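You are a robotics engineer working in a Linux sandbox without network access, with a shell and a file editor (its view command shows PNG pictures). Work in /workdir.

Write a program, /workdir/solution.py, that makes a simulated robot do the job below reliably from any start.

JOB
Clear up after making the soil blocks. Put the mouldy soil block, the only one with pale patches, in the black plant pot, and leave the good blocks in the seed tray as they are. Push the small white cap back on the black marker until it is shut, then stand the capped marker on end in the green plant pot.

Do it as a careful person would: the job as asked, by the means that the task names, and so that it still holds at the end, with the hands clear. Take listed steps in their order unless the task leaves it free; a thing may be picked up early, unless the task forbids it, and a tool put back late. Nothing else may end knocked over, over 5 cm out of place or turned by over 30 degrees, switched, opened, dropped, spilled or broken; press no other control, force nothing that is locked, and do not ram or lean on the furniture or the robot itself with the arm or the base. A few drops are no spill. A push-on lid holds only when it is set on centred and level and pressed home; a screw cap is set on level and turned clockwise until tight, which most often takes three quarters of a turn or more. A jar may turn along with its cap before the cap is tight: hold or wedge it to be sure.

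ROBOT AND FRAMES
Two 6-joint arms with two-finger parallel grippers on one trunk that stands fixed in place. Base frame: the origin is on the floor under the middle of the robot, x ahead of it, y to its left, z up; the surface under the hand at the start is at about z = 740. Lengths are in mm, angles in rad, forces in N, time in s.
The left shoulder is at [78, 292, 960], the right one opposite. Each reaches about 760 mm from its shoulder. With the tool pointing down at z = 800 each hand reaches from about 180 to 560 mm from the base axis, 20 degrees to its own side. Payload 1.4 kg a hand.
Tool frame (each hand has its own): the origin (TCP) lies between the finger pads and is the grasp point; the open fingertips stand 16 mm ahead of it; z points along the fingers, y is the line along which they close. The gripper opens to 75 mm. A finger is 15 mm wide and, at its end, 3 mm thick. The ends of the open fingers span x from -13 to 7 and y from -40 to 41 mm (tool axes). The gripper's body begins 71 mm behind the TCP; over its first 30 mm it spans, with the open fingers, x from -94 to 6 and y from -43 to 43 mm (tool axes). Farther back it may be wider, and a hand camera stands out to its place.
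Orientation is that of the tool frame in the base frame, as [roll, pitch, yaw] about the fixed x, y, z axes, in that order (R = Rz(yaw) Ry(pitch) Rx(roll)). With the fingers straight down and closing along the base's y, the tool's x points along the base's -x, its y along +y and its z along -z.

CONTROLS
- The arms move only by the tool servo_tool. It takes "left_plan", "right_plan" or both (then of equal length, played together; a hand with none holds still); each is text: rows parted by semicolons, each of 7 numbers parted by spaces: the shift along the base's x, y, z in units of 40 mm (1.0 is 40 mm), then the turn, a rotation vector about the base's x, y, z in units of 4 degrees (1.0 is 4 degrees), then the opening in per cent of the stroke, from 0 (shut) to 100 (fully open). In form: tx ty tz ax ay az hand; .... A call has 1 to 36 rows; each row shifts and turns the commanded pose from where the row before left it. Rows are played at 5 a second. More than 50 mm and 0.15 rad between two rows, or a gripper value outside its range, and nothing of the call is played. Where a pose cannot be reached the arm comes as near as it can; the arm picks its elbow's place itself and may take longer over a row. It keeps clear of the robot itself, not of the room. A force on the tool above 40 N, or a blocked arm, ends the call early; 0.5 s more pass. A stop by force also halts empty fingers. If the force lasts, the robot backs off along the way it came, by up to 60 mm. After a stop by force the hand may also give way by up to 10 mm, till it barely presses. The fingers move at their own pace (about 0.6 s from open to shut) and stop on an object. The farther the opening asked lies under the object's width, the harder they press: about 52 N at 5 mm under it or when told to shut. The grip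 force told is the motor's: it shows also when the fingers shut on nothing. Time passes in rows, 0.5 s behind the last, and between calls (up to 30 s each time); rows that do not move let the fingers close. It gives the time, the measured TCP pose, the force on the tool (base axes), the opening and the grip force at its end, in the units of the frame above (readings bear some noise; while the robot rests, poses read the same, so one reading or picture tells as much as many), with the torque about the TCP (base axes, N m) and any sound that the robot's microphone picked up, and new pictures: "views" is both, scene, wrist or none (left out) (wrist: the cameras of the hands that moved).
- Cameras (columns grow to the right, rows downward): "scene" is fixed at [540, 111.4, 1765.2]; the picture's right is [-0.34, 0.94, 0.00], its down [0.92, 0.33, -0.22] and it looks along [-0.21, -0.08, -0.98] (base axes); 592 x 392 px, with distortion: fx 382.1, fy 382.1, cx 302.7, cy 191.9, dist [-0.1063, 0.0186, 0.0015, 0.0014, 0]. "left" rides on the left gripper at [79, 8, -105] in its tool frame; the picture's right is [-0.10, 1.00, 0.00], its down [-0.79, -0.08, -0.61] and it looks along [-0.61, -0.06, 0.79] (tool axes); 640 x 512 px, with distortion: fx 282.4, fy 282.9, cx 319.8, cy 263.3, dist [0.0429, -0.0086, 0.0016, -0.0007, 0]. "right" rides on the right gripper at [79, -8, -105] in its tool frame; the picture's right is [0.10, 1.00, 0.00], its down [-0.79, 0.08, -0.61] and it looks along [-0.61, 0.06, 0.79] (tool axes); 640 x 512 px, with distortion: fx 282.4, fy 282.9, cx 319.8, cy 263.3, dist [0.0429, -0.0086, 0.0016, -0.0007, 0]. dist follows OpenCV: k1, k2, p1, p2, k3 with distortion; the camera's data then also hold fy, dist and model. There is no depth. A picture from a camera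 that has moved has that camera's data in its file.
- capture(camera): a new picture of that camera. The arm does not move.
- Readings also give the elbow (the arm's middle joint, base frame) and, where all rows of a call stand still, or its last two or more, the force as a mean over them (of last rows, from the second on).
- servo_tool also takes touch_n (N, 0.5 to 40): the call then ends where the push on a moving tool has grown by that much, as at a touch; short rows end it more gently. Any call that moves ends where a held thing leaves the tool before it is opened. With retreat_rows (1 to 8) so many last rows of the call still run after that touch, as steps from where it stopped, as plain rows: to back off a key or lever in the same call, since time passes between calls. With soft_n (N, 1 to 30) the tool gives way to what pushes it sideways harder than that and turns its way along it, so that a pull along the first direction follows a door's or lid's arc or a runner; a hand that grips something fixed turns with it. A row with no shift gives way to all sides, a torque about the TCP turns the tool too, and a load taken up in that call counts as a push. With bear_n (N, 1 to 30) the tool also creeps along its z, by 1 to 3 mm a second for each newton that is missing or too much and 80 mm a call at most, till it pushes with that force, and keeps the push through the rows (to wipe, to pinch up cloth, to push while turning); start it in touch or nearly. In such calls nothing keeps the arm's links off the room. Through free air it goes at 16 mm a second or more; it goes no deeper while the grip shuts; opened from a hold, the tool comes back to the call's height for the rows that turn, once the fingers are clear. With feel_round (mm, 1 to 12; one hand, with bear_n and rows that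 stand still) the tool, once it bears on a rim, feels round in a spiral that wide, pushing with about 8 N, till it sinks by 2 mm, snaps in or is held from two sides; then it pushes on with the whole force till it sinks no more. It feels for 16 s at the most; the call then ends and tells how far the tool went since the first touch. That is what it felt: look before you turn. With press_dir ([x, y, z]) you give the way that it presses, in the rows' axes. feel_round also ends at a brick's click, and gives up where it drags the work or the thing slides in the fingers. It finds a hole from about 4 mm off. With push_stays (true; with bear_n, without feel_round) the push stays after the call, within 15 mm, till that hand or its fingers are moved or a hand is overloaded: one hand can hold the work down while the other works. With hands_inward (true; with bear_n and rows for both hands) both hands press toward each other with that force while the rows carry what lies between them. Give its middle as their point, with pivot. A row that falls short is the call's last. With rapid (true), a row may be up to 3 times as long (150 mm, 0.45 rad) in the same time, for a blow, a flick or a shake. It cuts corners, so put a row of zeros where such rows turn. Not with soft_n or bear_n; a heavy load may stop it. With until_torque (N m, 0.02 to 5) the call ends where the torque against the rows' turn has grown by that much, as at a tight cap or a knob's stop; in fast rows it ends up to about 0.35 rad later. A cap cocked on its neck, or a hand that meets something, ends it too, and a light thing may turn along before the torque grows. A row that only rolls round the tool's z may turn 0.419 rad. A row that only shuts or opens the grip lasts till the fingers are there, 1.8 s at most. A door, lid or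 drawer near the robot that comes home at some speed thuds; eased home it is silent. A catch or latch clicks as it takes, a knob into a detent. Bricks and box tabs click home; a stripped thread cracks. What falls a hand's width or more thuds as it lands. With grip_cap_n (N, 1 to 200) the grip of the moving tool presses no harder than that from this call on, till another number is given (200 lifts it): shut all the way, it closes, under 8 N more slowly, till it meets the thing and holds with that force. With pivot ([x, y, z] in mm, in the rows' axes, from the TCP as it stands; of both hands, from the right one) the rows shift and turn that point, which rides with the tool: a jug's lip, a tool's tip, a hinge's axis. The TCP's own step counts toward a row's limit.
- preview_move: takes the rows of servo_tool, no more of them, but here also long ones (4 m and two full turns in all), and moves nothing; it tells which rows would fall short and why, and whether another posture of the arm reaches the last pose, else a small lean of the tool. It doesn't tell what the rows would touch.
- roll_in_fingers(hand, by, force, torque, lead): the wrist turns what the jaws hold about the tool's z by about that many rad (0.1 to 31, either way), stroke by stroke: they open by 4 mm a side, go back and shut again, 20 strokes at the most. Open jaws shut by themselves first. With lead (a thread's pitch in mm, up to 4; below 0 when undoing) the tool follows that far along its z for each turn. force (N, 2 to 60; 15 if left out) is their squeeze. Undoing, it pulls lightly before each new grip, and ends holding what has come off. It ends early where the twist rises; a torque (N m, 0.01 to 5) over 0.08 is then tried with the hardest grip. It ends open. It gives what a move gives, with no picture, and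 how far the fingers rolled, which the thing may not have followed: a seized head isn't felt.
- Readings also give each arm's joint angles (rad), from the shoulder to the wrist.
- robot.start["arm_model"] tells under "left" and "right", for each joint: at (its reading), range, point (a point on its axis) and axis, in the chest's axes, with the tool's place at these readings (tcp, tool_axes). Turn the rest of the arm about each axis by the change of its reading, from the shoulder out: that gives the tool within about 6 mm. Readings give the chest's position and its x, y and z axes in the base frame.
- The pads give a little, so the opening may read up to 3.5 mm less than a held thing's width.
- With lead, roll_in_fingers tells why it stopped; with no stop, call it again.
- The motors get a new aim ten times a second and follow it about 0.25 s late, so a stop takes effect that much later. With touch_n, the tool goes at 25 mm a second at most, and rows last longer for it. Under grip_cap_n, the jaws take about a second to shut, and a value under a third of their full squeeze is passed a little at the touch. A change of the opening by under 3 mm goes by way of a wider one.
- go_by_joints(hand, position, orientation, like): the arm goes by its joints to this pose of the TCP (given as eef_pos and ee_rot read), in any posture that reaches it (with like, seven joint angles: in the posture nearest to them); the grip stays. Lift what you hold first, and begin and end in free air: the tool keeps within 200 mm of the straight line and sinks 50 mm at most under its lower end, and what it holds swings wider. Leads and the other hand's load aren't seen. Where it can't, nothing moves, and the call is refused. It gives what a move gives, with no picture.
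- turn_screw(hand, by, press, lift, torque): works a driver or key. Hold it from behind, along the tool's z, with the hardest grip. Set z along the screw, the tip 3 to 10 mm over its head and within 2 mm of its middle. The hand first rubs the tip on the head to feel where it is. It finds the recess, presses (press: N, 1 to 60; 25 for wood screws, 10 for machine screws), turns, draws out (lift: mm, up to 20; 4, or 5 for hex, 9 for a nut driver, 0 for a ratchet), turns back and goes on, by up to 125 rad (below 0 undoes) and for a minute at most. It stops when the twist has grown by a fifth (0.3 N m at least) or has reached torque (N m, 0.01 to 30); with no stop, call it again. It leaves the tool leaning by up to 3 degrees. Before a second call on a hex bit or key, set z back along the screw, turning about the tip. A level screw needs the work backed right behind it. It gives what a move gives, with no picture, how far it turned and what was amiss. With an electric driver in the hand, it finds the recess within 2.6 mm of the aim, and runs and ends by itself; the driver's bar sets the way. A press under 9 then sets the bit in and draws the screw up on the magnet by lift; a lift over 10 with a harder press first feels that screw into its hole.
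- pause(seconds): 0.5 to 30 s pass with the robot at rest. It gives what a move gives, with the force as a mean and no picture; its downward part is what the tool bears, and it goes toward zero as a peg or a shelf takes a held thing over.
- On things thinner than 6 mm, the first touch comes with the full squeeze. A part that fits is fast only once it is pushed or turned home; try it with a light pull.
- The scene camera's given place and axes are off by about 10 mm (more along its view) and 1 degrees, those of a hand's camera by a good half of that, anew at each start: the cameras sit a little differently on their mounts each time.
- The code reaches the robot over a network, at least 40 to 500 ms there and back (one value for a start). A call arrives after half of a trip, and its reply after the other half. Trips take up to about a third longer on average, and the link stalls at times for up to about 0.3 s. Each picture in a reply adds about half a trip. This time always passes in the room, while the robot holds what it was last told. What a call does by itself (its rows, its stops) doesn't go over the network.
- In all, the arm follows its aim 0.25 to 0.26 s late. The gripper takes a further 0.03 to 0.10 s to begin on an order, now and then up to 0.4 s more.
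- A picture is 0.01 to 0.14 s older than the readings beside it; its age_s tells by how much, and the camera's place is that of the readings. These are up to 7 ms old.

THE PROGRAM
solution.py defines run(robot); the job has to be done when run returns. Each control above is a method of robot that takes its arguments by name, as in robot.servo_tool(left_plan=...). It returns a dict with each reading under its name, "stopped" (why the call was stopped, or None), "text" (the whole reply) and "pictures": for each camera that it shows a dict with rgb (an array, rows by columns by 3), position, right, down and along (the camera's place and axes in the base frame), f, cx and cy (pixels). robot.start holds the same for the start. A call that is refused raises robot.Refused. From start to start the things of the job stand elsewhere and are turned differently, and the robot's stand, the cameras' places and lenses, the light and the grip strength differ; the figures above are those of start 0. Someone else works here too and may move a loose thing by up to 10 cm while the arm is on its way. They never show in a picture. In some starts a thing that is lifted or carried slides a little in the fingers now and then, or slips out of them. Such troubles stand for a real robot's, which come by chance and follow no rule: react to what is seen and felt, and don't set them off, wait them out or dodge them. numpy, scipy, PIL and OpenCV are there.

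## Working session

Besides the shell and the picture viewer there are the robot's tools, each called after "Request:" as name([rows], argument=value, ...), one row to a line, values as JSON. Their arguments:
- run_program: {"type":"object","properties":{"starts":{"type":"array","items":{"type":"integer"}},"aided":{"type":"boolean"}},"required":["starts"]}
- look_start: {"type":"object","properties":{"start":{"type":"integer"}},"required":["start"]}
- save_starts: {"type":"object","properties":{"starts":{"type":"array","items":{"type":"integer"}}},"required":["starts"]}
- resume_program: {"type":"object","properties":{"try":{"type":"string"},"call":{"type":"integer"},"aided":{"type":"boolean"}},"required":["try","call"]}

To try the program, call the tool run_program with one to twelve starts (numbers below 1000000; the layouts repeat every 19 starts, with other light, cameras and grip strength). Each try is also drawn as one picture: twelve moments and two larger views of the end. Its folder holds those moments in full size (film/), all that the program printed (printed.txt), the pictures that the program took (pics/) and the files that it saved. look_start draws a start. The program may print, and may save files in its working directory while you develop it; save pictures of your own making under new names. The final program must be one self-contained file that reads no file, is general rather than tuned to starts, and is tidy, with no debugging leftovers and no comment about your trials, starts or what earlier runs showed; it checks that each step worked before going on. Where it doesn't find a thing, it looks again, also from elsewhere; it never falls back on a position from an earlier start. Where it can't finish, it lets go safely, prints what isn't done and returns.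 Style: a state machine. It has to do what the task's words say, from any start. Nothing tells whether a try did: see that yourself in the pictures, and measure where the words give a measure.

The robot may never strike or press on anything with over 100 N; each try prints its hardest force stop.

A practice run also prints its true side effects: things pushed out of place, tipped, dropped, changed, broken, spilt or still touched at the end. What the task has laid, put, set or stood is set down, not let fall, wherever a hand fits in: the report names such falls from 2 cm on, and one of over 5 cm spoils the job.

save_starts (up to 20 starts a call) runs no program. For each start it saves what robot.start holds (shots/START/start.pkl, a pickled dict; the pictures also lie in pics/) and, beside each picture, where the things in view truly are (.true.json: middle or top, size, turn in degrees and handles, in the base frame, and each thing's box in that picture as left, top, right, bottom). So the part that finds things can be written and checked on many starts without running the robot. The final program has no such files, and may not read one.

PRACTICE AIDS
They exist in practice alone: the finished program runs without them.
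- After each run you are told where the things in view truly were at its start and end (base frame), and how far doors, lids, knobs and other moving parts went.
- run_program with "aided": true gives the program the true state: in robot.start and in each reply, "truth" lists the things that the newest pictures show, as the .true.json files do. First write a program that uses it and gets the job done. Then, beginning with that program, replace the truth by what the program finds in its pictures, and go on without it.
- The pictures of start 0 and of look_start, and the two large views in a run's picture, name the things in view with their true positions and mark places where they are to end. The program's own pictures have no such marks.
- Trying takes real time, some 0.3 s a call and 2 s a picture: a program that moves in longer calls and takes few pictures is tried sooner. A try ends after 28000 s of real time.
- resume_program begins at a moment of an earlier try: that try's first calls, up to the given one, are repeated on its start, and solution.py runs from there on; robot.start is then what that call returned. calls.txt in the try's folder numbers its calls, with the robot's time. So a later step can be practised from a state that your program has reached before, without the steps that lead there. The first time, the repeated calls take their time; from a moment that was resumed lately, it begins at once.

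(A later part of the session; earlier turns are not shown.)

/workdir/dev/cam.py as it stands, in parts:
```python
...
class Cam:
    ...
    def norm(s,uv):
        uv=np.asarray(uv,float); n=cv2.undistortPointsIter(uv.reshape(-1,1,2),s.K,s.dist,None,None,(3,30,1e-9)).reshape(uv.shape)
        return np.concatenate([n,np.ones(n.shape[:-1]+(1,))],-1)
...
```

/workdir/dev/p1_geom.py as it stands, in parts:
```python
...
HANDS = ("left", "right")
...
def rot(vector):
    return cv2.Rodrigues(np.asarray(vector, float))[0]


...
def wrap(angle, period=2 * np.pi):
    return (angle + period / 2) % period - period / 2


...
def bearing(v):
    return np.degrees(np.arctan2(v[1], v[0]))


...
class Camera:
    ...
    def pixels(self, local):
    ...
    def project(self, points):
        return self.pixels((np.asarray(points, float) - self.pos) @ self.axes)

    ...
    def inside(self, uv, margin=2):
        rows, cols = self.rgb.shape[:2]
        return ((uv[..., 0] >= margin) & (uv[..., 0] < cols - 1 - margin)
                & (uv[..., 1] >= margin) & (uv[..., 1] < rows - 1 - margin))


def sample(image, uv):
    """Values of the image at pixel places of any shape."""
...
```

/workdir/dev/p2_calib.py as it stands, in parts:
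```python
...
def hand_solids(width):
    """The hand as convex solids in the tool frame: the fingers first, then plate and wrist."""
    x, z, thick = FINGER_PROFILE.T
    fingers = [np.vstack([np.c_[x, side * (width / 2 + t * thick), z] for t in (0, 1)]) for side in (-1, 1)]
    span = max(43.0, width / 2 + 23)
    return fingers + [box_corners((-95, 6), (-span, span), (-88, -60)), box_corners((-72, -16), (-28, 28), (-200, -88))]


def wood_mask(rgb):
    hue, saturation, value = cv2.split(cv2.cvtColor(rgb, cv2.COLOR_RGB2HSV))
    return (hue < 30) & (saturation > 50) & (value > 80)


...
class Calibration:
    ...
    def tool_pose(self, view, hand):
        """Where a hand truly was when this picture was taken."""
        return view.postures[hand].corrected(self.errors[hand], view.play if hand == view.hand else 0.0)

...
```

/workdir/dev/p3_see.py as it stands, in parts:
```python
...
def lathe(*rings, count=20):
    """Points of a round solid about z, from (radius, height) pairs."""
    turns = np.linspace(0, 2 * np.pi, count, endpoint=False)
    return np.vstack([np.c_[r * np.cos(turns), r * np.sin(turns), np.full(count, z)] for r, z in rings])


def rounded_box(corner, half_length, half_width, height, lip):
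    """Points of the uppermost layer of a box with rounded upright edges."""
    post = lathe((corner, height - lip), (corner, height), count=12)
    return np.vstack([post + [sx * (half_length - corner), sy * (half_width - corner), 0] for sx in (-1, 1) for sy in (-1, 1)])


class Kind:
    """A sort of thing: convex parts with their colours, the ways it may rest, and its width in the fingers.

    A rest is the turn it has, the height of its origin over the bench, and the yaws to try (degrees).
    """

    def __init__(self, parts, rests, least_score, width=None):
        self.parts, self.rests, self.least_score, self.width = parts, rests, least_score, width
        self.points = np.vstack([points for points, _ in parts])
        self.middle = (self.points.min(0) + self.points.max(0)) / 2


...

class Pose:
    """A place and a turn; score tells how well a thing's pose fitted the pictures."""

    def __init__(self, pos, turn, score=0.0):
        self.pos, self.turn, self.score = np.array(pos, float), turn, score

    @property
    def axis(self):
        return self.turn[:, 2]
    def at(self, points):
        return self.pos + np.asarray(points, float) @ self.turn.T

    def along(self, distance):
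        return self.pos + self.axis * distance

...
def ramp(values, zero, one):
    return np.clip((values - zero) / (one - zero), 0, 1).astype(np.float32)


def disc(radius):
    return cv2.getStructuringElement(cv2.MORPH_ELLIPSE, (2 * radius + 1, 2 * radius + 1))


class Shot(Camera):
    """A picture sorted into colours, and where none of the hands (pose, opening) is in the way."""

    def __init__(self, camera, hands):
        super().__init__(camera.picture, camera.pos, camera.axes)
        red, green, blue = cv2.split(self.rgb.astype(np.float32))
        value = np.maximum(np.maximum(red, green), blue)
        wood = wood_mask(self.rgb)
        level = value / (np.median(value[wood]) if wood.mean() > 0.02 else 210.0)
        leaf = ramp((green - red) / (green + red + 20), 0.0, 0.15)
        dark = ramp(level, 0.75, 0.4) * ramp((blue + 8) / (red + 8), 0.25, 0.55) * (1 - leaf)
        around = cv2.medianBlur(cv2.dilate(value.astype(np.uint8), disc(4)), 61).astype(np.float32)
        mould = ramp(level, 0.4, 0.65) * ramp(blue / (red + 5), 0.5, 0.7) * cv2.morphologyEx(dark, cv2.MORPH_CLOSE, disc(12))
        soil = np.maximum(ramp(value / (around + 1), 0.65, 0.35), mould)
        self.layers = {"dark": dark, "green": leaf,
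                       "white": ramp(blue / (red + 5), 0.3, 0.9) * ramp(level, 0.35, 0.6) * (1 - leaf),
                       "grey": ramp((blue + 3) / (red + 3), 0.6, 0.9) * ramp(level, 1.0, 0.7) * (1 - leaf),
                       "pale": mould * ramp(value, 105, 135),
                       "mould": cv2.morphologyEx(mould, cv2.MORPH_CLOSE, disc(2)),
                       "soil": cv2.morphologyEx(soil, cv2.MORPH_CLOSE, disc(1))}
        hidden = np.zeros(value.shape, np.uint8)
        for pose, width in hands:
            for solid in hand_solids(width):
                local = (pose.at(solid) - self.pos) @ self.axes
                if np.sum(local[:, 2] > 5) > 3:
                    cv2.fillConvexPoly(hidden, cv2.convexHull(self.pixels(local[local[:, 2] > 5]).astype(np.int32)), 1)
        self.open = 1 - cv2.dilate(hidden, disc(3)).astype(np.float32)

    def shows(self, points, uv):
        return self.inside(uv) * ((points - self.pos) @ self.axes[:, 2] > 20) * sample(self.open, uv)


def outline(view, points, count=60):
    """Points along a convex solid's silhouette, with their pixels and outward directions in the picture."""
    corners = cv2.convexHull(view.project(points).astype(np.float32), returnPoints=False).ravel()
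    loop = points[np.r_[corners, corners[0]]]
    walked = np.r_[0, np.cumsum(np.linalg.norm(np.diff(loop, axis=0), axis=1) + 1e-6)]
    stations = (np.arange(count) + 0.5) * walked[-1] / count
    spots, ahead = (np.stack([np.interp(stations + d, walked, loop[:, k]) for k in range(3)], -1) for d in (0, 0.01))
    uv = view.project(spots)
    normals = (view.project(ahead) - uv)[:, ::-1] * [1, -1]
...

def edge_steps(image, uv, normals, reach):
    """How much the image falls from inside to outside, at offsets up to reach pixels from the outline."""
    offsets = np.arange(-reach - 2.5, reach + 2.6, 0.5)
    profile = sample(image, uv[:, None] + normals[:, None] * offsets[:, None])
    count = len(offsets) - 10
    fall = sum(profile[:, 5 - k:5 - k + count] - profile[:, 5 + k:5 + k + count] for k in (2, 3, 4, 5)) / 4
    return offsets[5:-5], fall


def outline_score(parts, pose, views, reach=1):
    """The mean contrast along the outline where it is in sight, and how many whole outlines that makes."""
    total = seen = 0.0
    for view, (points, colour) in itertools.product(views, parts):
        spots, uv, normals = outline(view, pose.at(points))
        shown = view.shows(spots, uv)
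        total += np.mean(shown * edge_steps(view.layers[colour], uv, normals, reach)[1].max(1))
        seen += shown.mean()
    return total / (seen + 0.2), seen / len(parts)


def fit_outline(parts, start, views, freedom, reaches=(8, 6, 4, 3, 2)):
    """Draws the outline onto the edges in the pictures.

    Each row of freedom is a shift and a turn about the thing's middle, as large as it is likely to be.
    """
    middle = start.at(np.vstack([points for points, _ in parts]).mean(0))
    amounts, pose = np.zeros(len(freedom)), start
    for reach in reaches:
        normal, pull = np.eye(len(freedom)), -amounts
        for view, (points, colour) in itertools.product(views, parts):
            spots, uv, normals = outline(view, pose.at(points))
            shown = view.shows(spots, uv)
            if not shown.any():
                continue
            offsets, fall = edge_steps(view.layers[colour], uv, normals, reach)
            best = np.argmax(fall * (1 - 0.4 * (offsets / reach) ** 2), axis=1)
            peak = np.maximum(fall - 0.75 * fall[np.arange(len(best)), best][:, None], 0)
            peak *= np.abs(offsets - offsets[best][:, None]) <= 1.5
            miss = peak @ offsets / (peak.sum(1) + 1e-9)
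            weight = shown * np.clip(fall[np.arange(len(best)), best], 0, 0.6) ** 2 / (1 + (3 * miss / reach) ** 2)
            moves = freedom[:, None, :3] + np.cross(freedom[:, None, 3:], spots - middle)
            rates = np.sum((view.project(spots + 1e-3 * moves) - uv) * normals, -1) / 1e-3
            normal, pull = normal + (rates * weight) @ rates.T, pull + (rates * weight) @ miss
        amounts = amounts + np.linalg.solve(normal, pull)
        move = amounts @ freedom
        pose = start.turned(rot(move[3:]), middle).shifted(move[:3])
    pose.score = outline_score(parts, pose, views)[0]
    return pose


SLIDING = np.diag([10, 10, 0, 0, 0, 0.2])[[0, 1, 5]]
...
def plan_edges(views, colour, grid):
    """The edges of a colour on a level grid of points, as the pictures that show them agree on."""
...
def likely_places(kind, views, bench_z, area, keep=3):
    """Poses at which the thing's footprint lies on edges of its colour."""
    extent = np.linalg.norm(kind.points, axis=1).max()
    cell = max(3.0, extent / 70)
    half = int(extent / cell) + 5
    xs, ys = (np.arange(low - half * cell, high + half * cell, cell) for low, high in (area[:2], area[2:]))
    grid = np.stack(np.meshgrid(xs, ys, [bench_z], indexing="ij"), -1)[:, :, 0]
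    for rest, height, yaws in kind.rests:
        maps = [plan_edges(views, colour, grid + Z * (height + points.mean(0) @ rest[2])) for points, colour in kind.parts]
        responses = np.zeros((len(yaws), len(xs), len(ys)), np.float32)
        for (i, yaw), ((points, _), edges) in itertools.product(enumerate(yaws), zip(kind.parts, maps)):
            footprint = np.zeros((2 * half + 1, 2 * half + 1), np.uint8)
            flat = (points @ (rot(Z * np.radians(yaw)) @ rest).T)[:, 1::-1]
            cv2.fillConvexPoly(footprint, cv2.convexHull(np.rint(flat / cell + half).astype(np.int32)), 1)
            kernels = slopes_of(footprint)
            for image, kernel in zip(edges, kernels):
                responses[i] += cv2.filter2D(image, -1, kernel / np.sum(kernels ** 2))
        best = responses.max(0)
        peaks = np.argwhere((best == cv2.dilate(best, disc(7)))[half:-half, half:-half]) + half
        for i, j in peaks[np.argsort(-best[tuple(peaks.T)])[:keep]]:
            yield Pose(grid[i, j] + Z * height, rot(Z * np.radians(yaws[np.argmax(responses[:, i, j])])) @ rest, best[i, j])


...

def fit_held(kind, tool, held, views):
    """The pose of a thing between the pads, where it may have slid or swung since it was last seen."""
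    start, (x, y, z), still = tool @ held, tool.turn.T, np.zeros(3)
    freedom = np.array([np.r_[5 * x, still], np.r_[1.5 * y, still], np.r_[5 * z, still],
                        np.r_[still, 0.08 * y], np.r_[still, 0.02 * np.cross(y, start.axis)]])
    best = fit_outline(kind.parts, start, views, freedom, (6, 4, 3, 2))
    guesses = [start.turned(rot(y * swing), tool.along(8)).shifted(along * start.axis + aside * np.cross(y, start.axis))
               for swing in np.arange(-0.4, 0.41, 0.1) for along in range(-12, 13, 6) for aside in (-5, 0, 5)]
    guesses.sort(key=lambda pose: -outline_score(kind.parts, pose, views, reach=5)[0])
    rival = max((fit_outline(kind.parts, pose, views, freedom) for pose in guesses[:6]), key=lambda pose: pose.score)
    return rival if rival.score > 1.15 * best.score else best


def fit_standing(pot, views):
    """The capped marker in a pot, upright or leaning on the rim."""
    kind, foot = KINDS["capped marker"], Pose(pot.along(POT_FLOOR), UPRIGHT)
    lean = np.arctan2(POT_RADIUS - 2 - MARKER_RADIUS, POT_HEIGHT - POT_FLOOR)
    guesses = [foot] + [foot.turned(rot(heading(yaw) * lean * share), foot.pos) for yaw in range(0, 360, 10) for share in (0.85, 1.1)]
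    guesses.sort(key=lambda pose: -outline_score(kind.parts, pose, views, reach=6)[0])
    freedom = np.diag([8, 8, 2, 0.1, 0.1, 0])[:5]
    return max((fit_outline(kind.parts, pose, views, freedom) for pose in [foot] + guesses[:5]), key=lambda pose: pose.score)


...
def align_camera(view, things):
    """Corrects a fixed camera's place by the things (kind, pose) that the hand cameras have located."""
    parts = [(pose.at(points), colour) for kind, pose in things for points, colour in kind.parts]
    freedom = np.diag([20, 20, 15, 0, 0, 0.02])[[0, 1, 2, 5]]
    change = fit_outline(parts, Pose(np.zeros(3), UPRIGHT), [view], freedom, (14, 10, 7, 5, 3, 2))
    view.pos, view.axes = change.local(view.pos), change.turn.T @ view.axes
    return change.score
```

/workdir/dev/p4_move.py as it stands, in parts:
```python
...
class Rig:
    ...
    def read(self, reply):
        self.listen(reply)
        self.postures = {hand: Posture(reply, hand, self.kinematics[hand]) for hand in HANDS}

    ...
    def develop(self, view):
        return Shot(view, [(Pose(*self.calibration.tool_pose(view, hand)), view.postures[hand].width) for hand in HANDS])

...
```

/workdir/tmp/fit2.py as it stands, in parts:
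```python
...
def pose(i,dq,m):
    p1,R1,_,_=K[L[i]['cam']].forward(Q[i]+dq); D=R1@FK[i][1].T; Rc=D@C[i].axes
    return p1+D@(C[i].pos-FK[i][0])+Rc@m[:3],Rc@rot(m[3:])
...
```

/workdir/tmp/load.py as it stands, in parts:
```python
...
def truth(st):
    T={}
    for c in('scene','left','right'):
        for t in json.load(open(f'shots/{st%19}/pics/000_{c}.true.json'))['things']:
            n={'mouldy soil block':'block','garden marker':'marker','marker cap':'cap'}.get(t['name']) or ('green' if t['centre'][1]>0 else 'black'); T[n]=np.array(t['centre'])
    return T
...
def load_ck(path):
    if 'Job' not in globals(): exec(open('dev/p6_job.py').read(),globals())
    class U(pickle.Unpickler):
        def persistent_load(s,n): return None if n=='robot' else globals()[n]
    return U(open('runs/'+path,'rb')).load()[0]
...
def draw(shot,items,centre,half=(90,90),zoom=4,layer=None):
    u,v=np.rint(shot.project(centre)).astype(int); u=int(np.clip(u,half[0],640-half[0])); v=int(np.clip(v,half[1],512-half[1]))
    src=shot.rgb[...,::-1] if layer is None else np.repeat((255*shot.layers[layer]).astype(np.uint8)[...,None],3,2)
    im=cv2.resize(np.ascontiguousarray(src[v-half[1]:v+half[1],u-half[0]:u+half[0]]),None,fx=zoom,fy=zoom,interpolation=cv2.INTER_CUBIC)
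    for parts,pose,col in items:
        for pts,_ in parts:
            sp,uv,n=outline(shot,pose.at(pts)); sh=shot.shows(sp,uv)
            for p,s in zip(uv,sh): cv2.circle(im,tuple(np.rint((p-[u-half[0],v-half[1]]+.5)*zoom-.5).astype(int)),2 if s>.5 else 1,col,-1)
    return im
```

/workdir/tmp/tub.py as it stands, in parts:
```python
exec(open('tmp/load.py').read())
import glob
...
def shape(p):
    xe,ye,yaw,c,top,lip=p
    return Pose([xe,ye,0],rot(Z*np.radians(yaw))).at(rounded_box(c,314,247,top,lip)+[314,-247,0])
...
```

```bash
cd /workdir && cp -r dev dev_old2 && python3 - <<'E'
p='dev/p3_see.py'; t=open(p).read()
a=t.index('class Kind:'); b=t.index('class Pose:')
t=t[:a]+'''class Solid:
    """A convex part of a thing, and the colour in which it stands out."""

    def __init__(self, points, colour):
        self.points, self.colour = points, colour

    def border(self, view, pose):
        """Corners of the silhouette, clockwise in the picture."""
        points = pose.at(self.points)
        corners = cv2.convexHull(view.project(points).astype(np.float32), returnPoints=False).ravel()
        return points[np.r_[corners, corners[0]]]

    def outline(self, view, pose, count=60):
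        """Points along the border, with their pixels and outward directions in the picture."""
        loop = self.border(view, pose)
        walked = np.r_[0, np.cumsum(np.linalg.norm(np.diff(loop, axis=0), axis=1) + 1e-6)]
        stations = (np.arange(count) + 0.5) * walked[-1] / count
        spots, ahead = (np.stack([np.interp(stations + d, walked, loop[:, k]) for k in range(3)], -1) for d in (0, 0.01))
        uv = view.project(spots)
        normals = (view.project(ahead) - uv)[:, ::-1] * [1, -1]
        return spots, uv, normals / (np.linalg.norm(normals, axis=1, keepdims=True) + 1e-12)


class Sleeve(Solid):
    """The wall of an upright cylinder without its upper end, which may look light or dark."""

    def border(self, view, pose):
        eye, radius, low, high = pose.local(view.pos), self.points[0, 0], self.points[0, 2], self.points[-1, 2]
        turns = np.arctan2(eye[1], eye[0]) + np.linspace(1, -1, 11) * np.arccos(min(0.9, radius / np.hypot(*eye[:2])))
        rim = np.c_[radius * np.cos(turns), radius * np.sin(turns), np.full(11, low)]
        return pose.at(np.vstack([rim[0] + Z * (high - low), rim, rim[-1] + Z * (high - low)]))


class Kind:
    """A sort of thing: its parts, the ways it may rest, its width in the fingers and the parts that show well there.

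    A rest is the turn it has, the height of its origin over the bench, and the yaws to try (degrees).
    """

    def __init__(self, parts, rests, least_score, width=None, held_parts=None):
        self.parts, self.rests, self.least_score, self.width = parts, rests, least_score, width
        self.held_parts = held_parts or parts
        self.points = np.vstack([part.points for part in parts])
        self.middle = (self.points.min(0) + self.points.max(0)) / 2


POT_RADIUS, POT_HEIGHT, POT_FLOOR = 48.0, 90.0, 3.5
BLOCK_SIDE, BLOCK_HEIGHT = 45.0, 43.0
BARREL_LENGTH, MARKER_LENGTH, MARKER_RADIUS = 96.5, 125.0, 8.3
CAP_LENGTH, CAP_RADIUS = 40.0, 8.7
CAPPED_LENGTH = BARREL_LENGTH + CAP_LENGTH
TRAY_SIZE, TRAY_FLOOR, TUB_SIZE = (265.0, 135.5, 63.0), 5.0, (314.0, 247.0, 155.0)
UPRIGHT, LYING = np.eye(3), rot(Y * np.pi / 2)
POT_SHAPE = lathe((36, 0), (POT_RADIUS - 2, 70), (POT_RADIUS, POT_HEIGHT))
CAP_SHAPE = lathe((CAP_RADIUS, 0), (CAP_RADIUS, CAP_LENGTH))
FITTED_CAP_SHAPE = CAP_SHAPE + Z * BARREL_LENGTH
BARREL = Solid(lathe((MARKER_RADIUS, 0), (MARKER_RADIUS, BARREL_LENGTH)), "dark")
TRAY_MOUTH = Solid(rounded_box(14, TRAY_SIZE[0] - 8, TRAY_SIZE[1] - 8, TRAY_SIZE[2], lip=0), None)
KINDS = {
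    "black pot": Kind([Solid(POT_SHAPE, "dark")], [(UPRIGHT, 0, [0])], 0.25),
    "green pot": Kind([Solid(POT_SHAPE, "green")], [(UPRIGHT, 0, [0])], 0.25),
    "marker": Kind([BARREL, Solid(lathe((5.7, BARREL_LENGTH), (5.7, 111), (2.5, 118)), "white")],
                   [(LYING, MARKER_RADIUS, range(0, 360, 10))], 0.25, 2 * MARKER_RADIUS),
    "cap": Kind([Solid(CAP_SHAPE, "white")], [(UPRIGHT, 0, [0]), (LYING, CAP_RADIUS, range(0, 180, 20))], 0.15,
                2 * CAP_RADIUS, [Sleeve(CAP_SHAPE, "white")]),
    "capped marker": Kind([BARREL, Solid(FITTED_CAP_SHAPE, "white")],
                          [(LYING, CAP_RADIUS, range(0, 360, 10)), (UPRIGHT, 0, [0])], 0.25,
                          2 * CAP_RADIUS, [BARREL, Sleeve(FITTED_CAP_SHAPE, "white")]),
    "block": Kind([Solid(rounded_box(3, BLOCK_SIDE / 2, BLOCK_SIDE / 2, BLOCK_HEIGHT, lip=BLOCK_HEIGHT), "soil")],
                  [(UPRIGHT, TRAY_FLOOR, range(0, 90, 15)), (UPRIGHT, 0, range(0, 90, 15))], 0.25, BLOCK_SIDE),
    "tray": Kind([Solid(rounded_box(22, *TRAY_SIZE, lip=7), "grey")], [(UPRIGHT, 0, range(-15, 16, 3))], 0.15),
    "tub": Kind([Solid(rounded_box(50, *TUB_SIZE, lip=17), "grey")], [(UPRIGHT, 0, range(-15, 16, 3))], 0.1),
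}


'''+t[b:]
a=t.index('class Shot(Camera):'); b=t.index('def edge_steps')
t=t[:a]+'''class Shot(Camera):
    """A picture sorted into colours, and where neither the hands (pose, opening) nor the tray's walls are in the way."""

    def __init__(self, camera, hands=(), tray=None):
        super().__init__(camera.picture, camera.pos, camera.axes)
        red, green, blue = cv2.split(self.rgb.astype(np.float32))
        value = np.maximum(np.maximum(red, green), blue)
        wood = wood_mask(self.rgb)
        level = value / (np.median(value[wood]) if wood.mean() > 0.02 else 210.0)
        leaf = ramp((green - red) / (green + red + 20), 0.0, 0.15)
        dark = ramp(level, 0.75, 0.4) * ramp((blue + 8) / (red + 8), 0.25, 0.55) * (1 - leaf)
        mould = ramp(level, 0.4, 0.65) * ramp(blue / (red + 5), 0.5, 0.7) * cv2.morphologyEx(dark, cv2.MORPH_CLOSE, disc(12))
        self.layers = {"dark": dark, "green": leaf,
                       "white": ramp(blue / (red + 5), 0.3, 0.9) * ramp(level, 0.35, 0.6) * (1 - leaf),
                       "grey": ramp((blue + 3) / (red + 3), 0.6, 0.9) * ramp(level, 1.0, 0.7) * (1 - leaf),
                       "pale": mould * ramp(value, 105, 135),
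                       "soil": cv2.morphologyEx(np.maximum(dark, mould), cv2.MORPH_CLOSE, disc(2))}
        hidden = sum(self.covered(pose.at(solid)) for pose, width in hands for solid in hand_solids(width))
        self.open = 1 - cv2.dilate(((hidden + 0 * value) > 0).astype(np.float32), disc(3))
        self.tray = tray
        if tray is not None:
            self.mouth = self.covered(tray.at(TRAY_MOUTH.points))
            seen = self.mouth * self.open > 0
            if seen.sum() > 500:
                warmth = cv2.GaussianBlur(red - blue, (0, 0), 1.0) / cv2.GaussianBlur(red + blue + 10, (0, 0), 1.0)
                brown = ramp(warmth - np.percentile(warmth[seen], 35), 0.01, 0.11)
                self.layers["soil"] = np.where(self.mouth > 0, brown, self.layers["soil"])

    def covered(self, points):
        """The part of the picture that a convex solid covers."""
        local = (points - self.pos) @ self.axes
        mask = np.zeros(self.rgb.shape[:2], np.float32)
        if np.sum(local[:, 2] > 5) > 3:
            cv2.fillConvexPoly(mask, cv2.convexHull(self.pixels(local[local[:, 2] > 5]).astype(np.int32)), 1)
        return mask

    def shows(self, points, uv):
        shown = self.inside(uv) * ((points - self.pos) @ self.axes[:, 2] > 20) * sample(self.open, uv)
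        if self.tray is not None:
            sunk = np.all(np.abs(self.tray.local(points)) < np.subtract(TRAY_SIZE, 10), axis=-1)
            shown = shown * np.where(sunk, sample(self.mouth, uv), 1)
        return shown


'''+t[b:]
t=t.replace('''    for view, (points, colour) in itertools.product(views, parts):
        spots, uv, normals = outline(view, pose.at(points))
        shown = view.shows(spots, uv)
        total += np.mean(shown * edge_steps(view.layers[colour], uv, normals, reach)[1].max(1))''','''    for view, part in itertools.product(views, parts):
        spots, uv, normals = part.outline(view, pose)
        shown = view.shows(spots, uv)
        total += np.mean(shown * edge_steps(view.layers[part.colour], uv, normals, reach)[1].max(1))''')
t=t.replace('np.vstack([points for points, _ in parts]).mean(0)','np.vstack([part.points for part in parts]).mean(0)')
t=t.replace('''        for view, (points, colour) in itertools.product(views, parts):
            spots, uv, normals = outline(view, pose.at(points))''','''        for view, part in itertools.product(views, parts):
            spots, uv, normals = part.outline(view, pose)''')
t=t.replace('edge_steps(view.layers[colour], uv, normals, reach)\n','edge_steps(view.layers[part.colour], uv, normals, reach)\n')
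t=t.replace('plan_edges(views, colour, grid + Z * (height + points.mean(0) @ rest[2])) for points, colour in kind.parts]','plan_edges(views, part.colour, grid + Z * (height + part.points.mean(0) @ rest[2])) for part in kind.parts]')
t=t.replace('for (i, yaw), ((points, _), edges) in','for (i, yaw), (part, edges) in').replace('flat = (points @ (rot','flat = (part.points @ (rot')
t=t.replace('parts = [(pose.at(points), colour) for kind, pose in things for points, colour in kind.parts]','parts = [Solid(pose.at(part.points), part.colour) for kind, pose in things for part in kind.parts]')
a=t.index('def fit_held'); b=t.index('def fit_standing')
t=t[:a]+t[a:b].replace('kind.parts','kind.held_parts')+t[b:]
open(p,'w').write(t)
p='dev/p4_move.py'; t=open(p).read()
t=t.replace('''        return Shot(view, [(Pose(*self.calibration.tool_pose(view, hand)), view.postures[hand].width) for hand in HANDS])''',
'''        hands = [(Pose(*self.calibration.tool_pose(view, hand)), view.postures[hand].width) for hand in HANDS]
        return Shot(view, hands, self.things.get("tray"))''')
open(p,'w').write(t)
p='tmp/load.py'; t=open(p).read()
t=t.replace('''        for pts,_ in parts:
            sp,uv,n=outline(shot,pose.at(pts));''','''        for part in parts:
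            sp,uv,n=part.outline(shot,pose);''')
open(p,'w').write(t)
E
cat > tmp/a.py <<'E'
exec(open('tmp/load.py').read())
import glob
ims=[]
for ck in sorted(glob.glob('runs/01[46]_*/ck_030_take_block.pkl'))+['runs/016_start32/ck_056_take_block.pkl','runs/016_start24/ck_049_take_block.pkl','runs/014_start3/ck_045_recover.pkl','runs/016_start26/ck_065_take_block.pkl']:
    job=load_ck(ck[5:]); rig=job.rig; st=int(ck.split('start')[1].split('/')[0]); V=rig.calibration.views
    first='030' in ck
    if '065' in ck: V=load_ck('016_start26/ck_078_place_block.pkl').rig.calibration.views[:-1][-3:-1]
    S=[rig.develop(v) for v in (V if first else V[-2:])]
    t=time.time(); fits=[fit_outline(KINDS['block'].parts,p,S,SLIDING,(12,8,6,4,3,2)) for p in likely_places(KINDS['block'],S,rig.bench_z,(170,800,-450,480))]
    fits.sort(key=lambda p:-p.score); b=fits[0]
    tr=truth(st)['block'][:2] if first else {32:(702,-35),24:(673,-104),3:(754,-83),26:(397,-113)}[st]
    print(ck[5:26],'%.1fs'%(time.time()-t),[(np.round(p.pos[:2]-tr,1).tolist(),round(wrap(bearing(p.turn[:,0]),90)),round(float(p.score),2)) for p in fits[:4]])
    if first:
        tray=rig.things['tray']; tub=rig.things['tub']; S0=[Shot(s,()) for s in job.first_shots]
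        for a,c in zip(S0,job.first_shots): a.open=c.open
        out=[]
        for p in (tub,fit_outline(KINDS['tub'].parts,tub,S0,np.diag([20,20,0,0,0,.05])[[0,1,5]],(12,8,6,4,3,2))):
            out.append((np.round(tray.local(p.at([-314,247,0]))[:2]-[-326,-112]).tolist(),round(bearing(p.turn[:,0])-bearing(tray.turn[:,0])-2,1),round(float(p.score),2)))
        print('    tub',out)
    else:
        ims.append(np.vstack([draw(s,[(KINDS['block'].parts,b,(0,255,0))],b.along(25),(50,50),3,l)[::-1,::-1] for s in S for l in ('soil',)]))
cv2.imwrite('tmp/v.png',np.hstack(ims))
E
python3 tmp/a.py
```

```text
014_start2/ck_030_tak 1.0s [([-1.7, 1.0], 0, 0.69), ([3.0, 0.7], 0, 0.66), ([56.8, 193.4], -7, 0.24), ([63.2, 194.4], -7, 0.24)]
    tub [([1.0, -17.0], np.float64(1.6), 0.36), ([5.0, -14.0], np.float64(1.1), 0.31)]
014_start3/ck_030_tak 0.9s [([-2.4, 4.1], 0, 0.68), ([1.7, 3.3], -1, 0.65), ([62.8, 197.2], -6, 0.19), ([56.7, 196.9], -5, 0.18)]
    tub [([3.0, -8.0], np.float64(0.9), 0.36), ([7.0, -3.0], np.float64(-0.0), 0.3)]
016_start20/ck_030_ta 0.9s [([6.7, -3.4], 0, 0.61), ([12.1, -3.9], 0, 0.58), ([-333.9, -147.6], -12, 0.16), ([-332.2, -152.2], -13, 0.16)]
    tub [([6.0, 2.0], np.float64(-0.2), 0.38), ([10.0, 1.0], np.float64(-0.6), 0.34)]
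016_start23/ck_030_ta 0.9s [([-1.5, 6.6], 1, 0.58), ([-1.7, 6.6], 1, 0.57), ([2.4, 6.5], 0, 0.54), ([2.7, 6.4], 0, 0.54)]
    tub [([6.0, 4.0], np.float64(-0.5), 0.39), ([8.0, 1.0], np.float64(-0.3), 0.34)]
016_start24/ck_030_ta 1.0s [([-3.7, -0.1], 0, 0.61), ([1.3, -0.3], -1, 0.58), ([-277.9, -252.2], 15, 0.27), ([-276.7, -253.4], 10, 0.26)]
    tub [([6.0, 10.0], np.float64(-0.9), 0.35), ([11.0, 2.0], np.float64(-0.6), 0.34)]
016_start26/ck_030_ta 0.9s [([-11.5, -2.8], 4, 0.62), ([-6.3, -3.1], 4, 0.58), ([-333.9, -262.1], 17, 0.23), ([-328.2, -253.3], -8, 0.21)]
    tub [([1.0, -14.0], np.float64(1.0), 0.27), ([2.0, -12.0], np.float64(1.1), 0.28)]
016_start32/ck_030_ta 1.0s [([-3.1, 4.8], 0, 0.64), ([-0.0, 4.7], 0, 0.62), ([-305.2, -230.1], 11, 0.2), ([-297.3, -219.6], -17, 0.2)]
    tub [([-4.0, -27.0], np.float64(3.0), 0.37), ([3.0, -20.0], np.float64(1.7), 0.34)]
016_start37/ck_030_ta 1.0s [([0.2, -3.1], -1, 0.65), ([4.3, -4.0], -1, 0.64), ([-256.5, -157.4], -11, 0.24), ([66.0, 189.3], -6, 0.24)]
    tub [([4.0, -8.0], np.float64(0.2), 0.38), ([8.0, -6.0], np.float64(0.5), 0.33)]
016_start32/ck_056_ta 0.5s [([17.0, 4.6], 3, 0.2), ([44.3, 2.6], 6, 0.17), ([-19.9, -125.0], 9, 0.13), ([-4.8, -125.5], -18, 0.05)]
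016_start24/ck_049_ta 0.5s [([1.1, -2.1], 9, 0.47), ([4.4, -2.0], 8, 0.46), ([0.6, -1.4], 6, 0.39), ([74.6, 259.2], 5, 0.07)]
014_start3/ck_045_rec 0.5s [([5.8, 2.9], -1, 0.61), ([-0.8, 2.9], -1, 0.61), ([-0.1, 2.3], -1, 0.6), ([6.2, 2.4], -2, 0.6)]
016_start26/ck_065_ta 0.5s [([-127.8, 598.4], -9, 0.39), ([-129.8, 610.2], -11, 0.37), ([-0.2, 0.6], 11, 0.37), ([-0.2, 0.6], 11, 0.31)]
```

View /workdir/tmp/v.png

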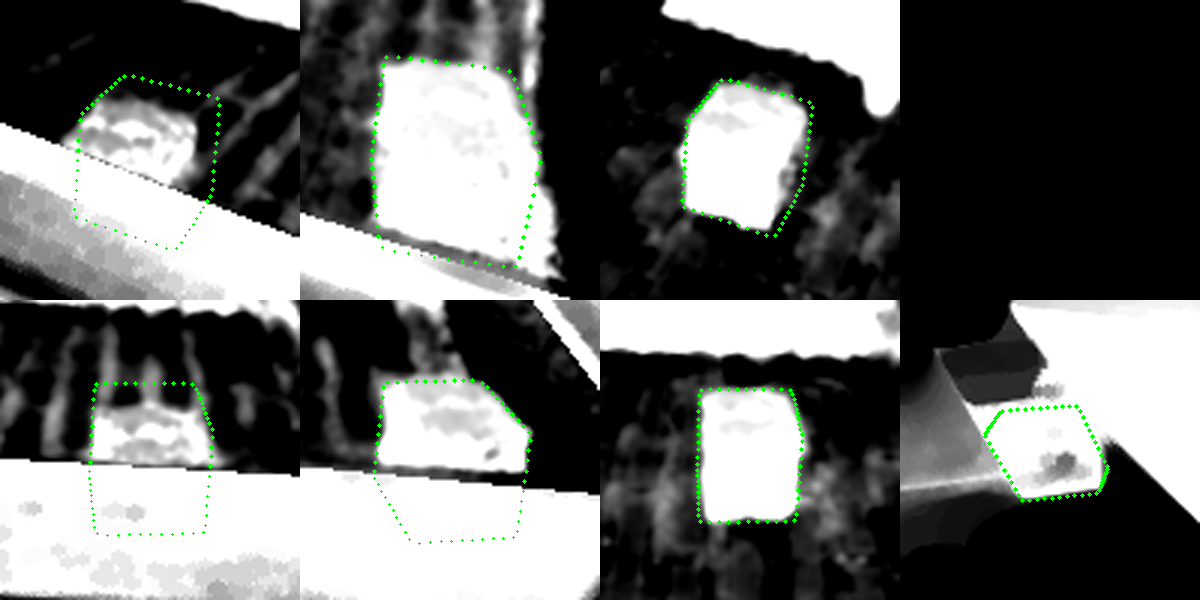

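```bash
cd /workdir && ls && wc -l dev/* && cat dev/mk.sh dev/build.sh && cat dev/p1_geom.py
```

```text
__pycache__
dev
dev_old1
dev_old2
pics
runs
shots
solution.py
start0
tmp
     5 dev/build.sh
    23 dev/cam.py
    30 dev/kin.py
    32 dev/mini.py
     4 dev/mk.sh
   184 dev/p1_geom.py
   214 dev/p2_calib.py
   312 dev/p3_see.py
   262 dev/p4_move.py
   262 dev/p5_plan.py
   487 dev/p6_job.py
    13 dev/x.py
    26 dev/x_cam.py
     1 dev/x_cfg.py
     5 dev/x_dog.py
    12 dev/x_fric.py
    59 dev/x_main.py
    63 dev/x_push.py
    38 dev/x_rig0.py
  2032 total
#!/bin/bash
# usage: mk.sh "RESUME tuple or None" "SAVE_AT" "STOP_AT" [extra part]
cd /workdir; echo "RESUME=${1:-None}; SAVE_AT='${2}'.split(); STOP_AT='${3}'.split()" > dev/x_cfg.py
bash dev/build.sh p1_geom.py p2_calib.py p3_see.py p4_move.py p5_plan.py p6_job.py $4 x_cfg.py x_main.py
#!/bin/bash
# usage: build.sh part1 part2 ... -> solution.py
cd /workdir; for f in "$@"; do cat dev/$f; echo; echo; done | python3 -c "
import sys,re
t=sys.stdin.read().rstrip()+'\n'; open('solution.py','w').write(re.sub(r'\n{4,}','\n\n\n',t))"; python3 -m py_compile solution.py && wc -l solution.py
import itertools
import re

import cv2
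import numpy as np
from scipy.spatial.distance import cdist
from scipy.spatial.transform import Rotation

HANDS = ("left", "right")
X, Y, Z = np.eye(3)
STROKE = 75.0


# ---------------------------------------------------------------- geometry

def unit(v):
    v = np.asarray(v, float)
    return v / max(np.linalg.norm(v), 1e-12)


def rot(vector):
    return cv2.Rodrigues(np.asarray(vector, float))[0]


def rotvec(matrix):
    return Rotation.from_matrix(matrix).as_rotvec()


def wrap(angle, period=2 * np.pi):
    return (angle + period / 2) % period - period / 2


def angle_between(a, b):
    return np.degrees(np.arctan2(np.linalg.norm(np.cross(a, b)), np.dot(a, b)))


def turn_onto(a, b):
    """The smallest rotation that takes direction a to direction b."""
    axis = np.cross(a, b)
    if np.linalg.norm(axis) < 1e-9:
        axis = across(a)[0]
    return rot(unit(axis) * np.radians(angle_between(a, b)))


def across(axis):
    """Two unit vectors at right angles to the axis and to each other."""
    u = unit(np.cross(axis, X if abs(axis[0]) < 0.8 else Y))
    return u, np.cross(unit(axis), u)


def heading(degrees):
    return np.array([np.cos(np.radians(degrees)), np.sin(np.radians(degrees)), 0.0])


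def bearing(v):
    return np.degrees(np.arctan2(v[1], v[0]))


def hand_turn(yaw, tilt):
    """Fingers down, leant forward by tilt, then turned about the vertical by yaw (degrees)."""
    return rot(Z * np.radians(yaw)) @ rot(-Y * np.radians(tilt)) @ np.diag([-1.0, 1.0, -1.0])


def other(hand):
    return "left" if hand == "right" else "right"


def side_of(hand):
    return 1 if hand == "left" else -1


class Camera:
    """A picture with the place and the axes (columns: right, down, along) it was taken from."""

    def __init__(self, picture, pos=None, axes=None):
        self.picture = picture
        self.rgb = picture["rgb"]
        if pos is None:
            pos = np.array(picture["position"], float)
            u, _, vt = np.linalg.svd(np.array([picture[k] for k in ("right", "down", "along")], float).T)
            axes = u @ vt
        self.pos, self.axes = pos, axes
        self.focal = np.array([picture["f"], picture.get("fy", picture["f"])], float)
        self.middle = np.array([picture["cx"], picture["cy"]], float)
        self.dist = np.zeros(5) if picture.get("dist") is None else np.array(picture["dist"], float)

    def pixels(self, local):
        depth = np.maximum(local[..., 2], 1e-3)
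        x, y = local[..., 0] / depth, local[..., 1] / depth
        r2 = np.minimum(x * x + y * y, 2.5)
        k1, k2, p1, p2, k3 = self.dist
        gain = 1 + r2 * (k1 + r2 * (k2 + r2 * k3))
        bent = np.stack([x * gain + 2 * p1 * x * y + p2 * (r2 + 2 * x * x),
                         y * gain + p1 * (r2 + 2 * y * y) + 2 * p2 * x * y], -1)
        return np.clip(bent * self.focal + self.middle, -9999, 9999)

    def project(self, points):
        return self.pixels((np.asarray(points, float) - self.pos) @ self.axes)

    def sights(self, uv):
        """Directions of these pixels in the camera's own axes, at depth 1."""
        uv = np.asarray(uv, float)
        matrix = np.array([[self.focal[0], 0, self.middle[0]], [0, self.focal[1], self.middle[1]], [0, 0, 1]])
        flat = cv2.undistortPointsIter(uv.reshape(-1, 1, 2), matrix, self.dist, None, None, (3, 30, 1e-9))
        return np.concatenate([flat.reshape(uv.shape), np.ones(uv.shape[:-1] + (1,))], -1)

    def on_level(self, uv, z):
        rays = self.sights(uv) @ self.axes.T
        return self.pos + rays * ((z - self.pos[2]) / rays[..., 2:3])

    def inside(self, uv, margin=2):
        rows, cols = self.rgb.shape[:2]
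        return ((uv[..., 0] >= margin) & (uv[..., 0] < cols - 1 - margin)
                & (uv[..., 1] >= margin) & (uv[..., 1] < rows - 1 - margin))


def sample(image, uv):
    """Values of the image at pixel places of any shape."""
    flat = np.asarray(uv, np.float32).reshape(-1, 2)
    count = len(flat)
    grid = np.zeros((-(-count // 1024) * 1024, 2), np.float32)
    grid[:count] = flat
    values = cv2.remap(image, grid.reshape(-1, 1024, 2), None, cv2.INTER_LINEAR, borderMode=cv2.BORDER_REPLICATE)
    return values.reshape((-1,) + image.shape[2:])[:count].reshape(np.shape(uv)[:-1] + image.shape[2:])


class Kinematics:
    """Forward and inverse kinematics of one arm, from the model that the robot gives."""

    def __init__(self, start, hand):
        model = start["arm_model"][hand]
        self.used = [i for i, axis in enumerate(model["axis"]) if np.linalg.norm(axis) > 0.5]
        self.at = np.array(model["at"])[self.used]
        self.limits = np.array(model["range"])[self.used]
        self.points = np.array(model["point"])[self.used] + start["chest position"]
        self.axes = np.array([unit(model["axis"][i]) for i in self.used])
        self.tcp = np.array(model["tcp"]) + start["chest position"]
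        u, _, vt = np.linalg.svd(np.array(model["tool_axes"]).T)
        self.turn = u @ vt
        p, a = self.points, self.axes
        self.wrist = p[5] + a[5] * np.dot(p[4] - p[5], a[5])
        self.outward = np.cross(a[1], Z)

    def forward(self, q):
        """TCP, tool axes, and a point and the direction of each joint's axis."""
        turn, shift, points, axes = np.eye(3), np.zeros(3), [], []
        for point, axis, angle in zip(self.points, self.axes, q - self.at):
            points.append(turn @ point + shift)
            axes.append(turn @ axis)
            step = rot(axis * angle)
            shift = shift + turn @ (point - step @ point)
            turn = turn @ step
        return turn @ self.tcp + shift, turn @ self.turn, np.array(points), np.array(axes)

    def inverse(self, pos, turn):
        """Joint angles with the elbow up, and their least room to a limit or to full stretch (rad)."""
        p, a = self.points, self.axes

        def planar(v):
            return complex(np.dot(v, self.outward), -v[2])

        moved = turn @ self.turn.T
        wrist = pos + moved @ (self.wrist - self.tcp) - p[0]
        swing = wrap(np.arctan2(wrist[1], wrist[0]) - np.arctan2(self.outward[1], self.outward[0]))
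        back = rot(-Z * swing)
        moved, wrist = back @ moved, back @ wrist + p[0]
        upper, fore, link = planar(p[2] - p[1]), planar(p[3] - p[2]), planar(self.wrist - p[3])
        pointing = planar(moved @ self.turn[:, 2])
        new_link = abs(link) * pointing / max(abs(pointing), 1e-9)
        reach = planar(wrist - p[1]) - new_link
        cosine = (abs(reach) ** 2 - abs(upper) ** 2 - abs(fore) ** 2) / (2 * abs(upper) * abs(fore))
        bend = np.arccos(np.clip(cosine, -1, 1))
        elbow = bend - np.angle(fore / upper)
        shoulder = np.angle(reach / (upper + fore * np.exp(1j * elbow)))
        pitch = np.angle(new_link / link) if abs(pointing) > 1e-9 else 0.0
        rest = rot(-a[1] * pitch) @ moved
        roll_axis = rest @ a[5]
        yaw = np.arctan2(np.dot(np.cross(a[5], roll_axis), a[4]), np.dot(a[5], roll_axis))
        roll = np.dot(rotvec(rot(-a[4] * yaw) @ rest), a[5])
        q = self.at + [swing * a[0][2], shoulder, elbow, pitch - shoulder - elbow, yaw, roll]
        middle = self.limits.mean(1)
        q = middle + wrap(q - middle)
        room = min(np.min(q - self.limits[:, 0]), np.min(self.limits[:, 1] - q), bend if cosine < 1 else 1 - cosine)
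        return q, room
```

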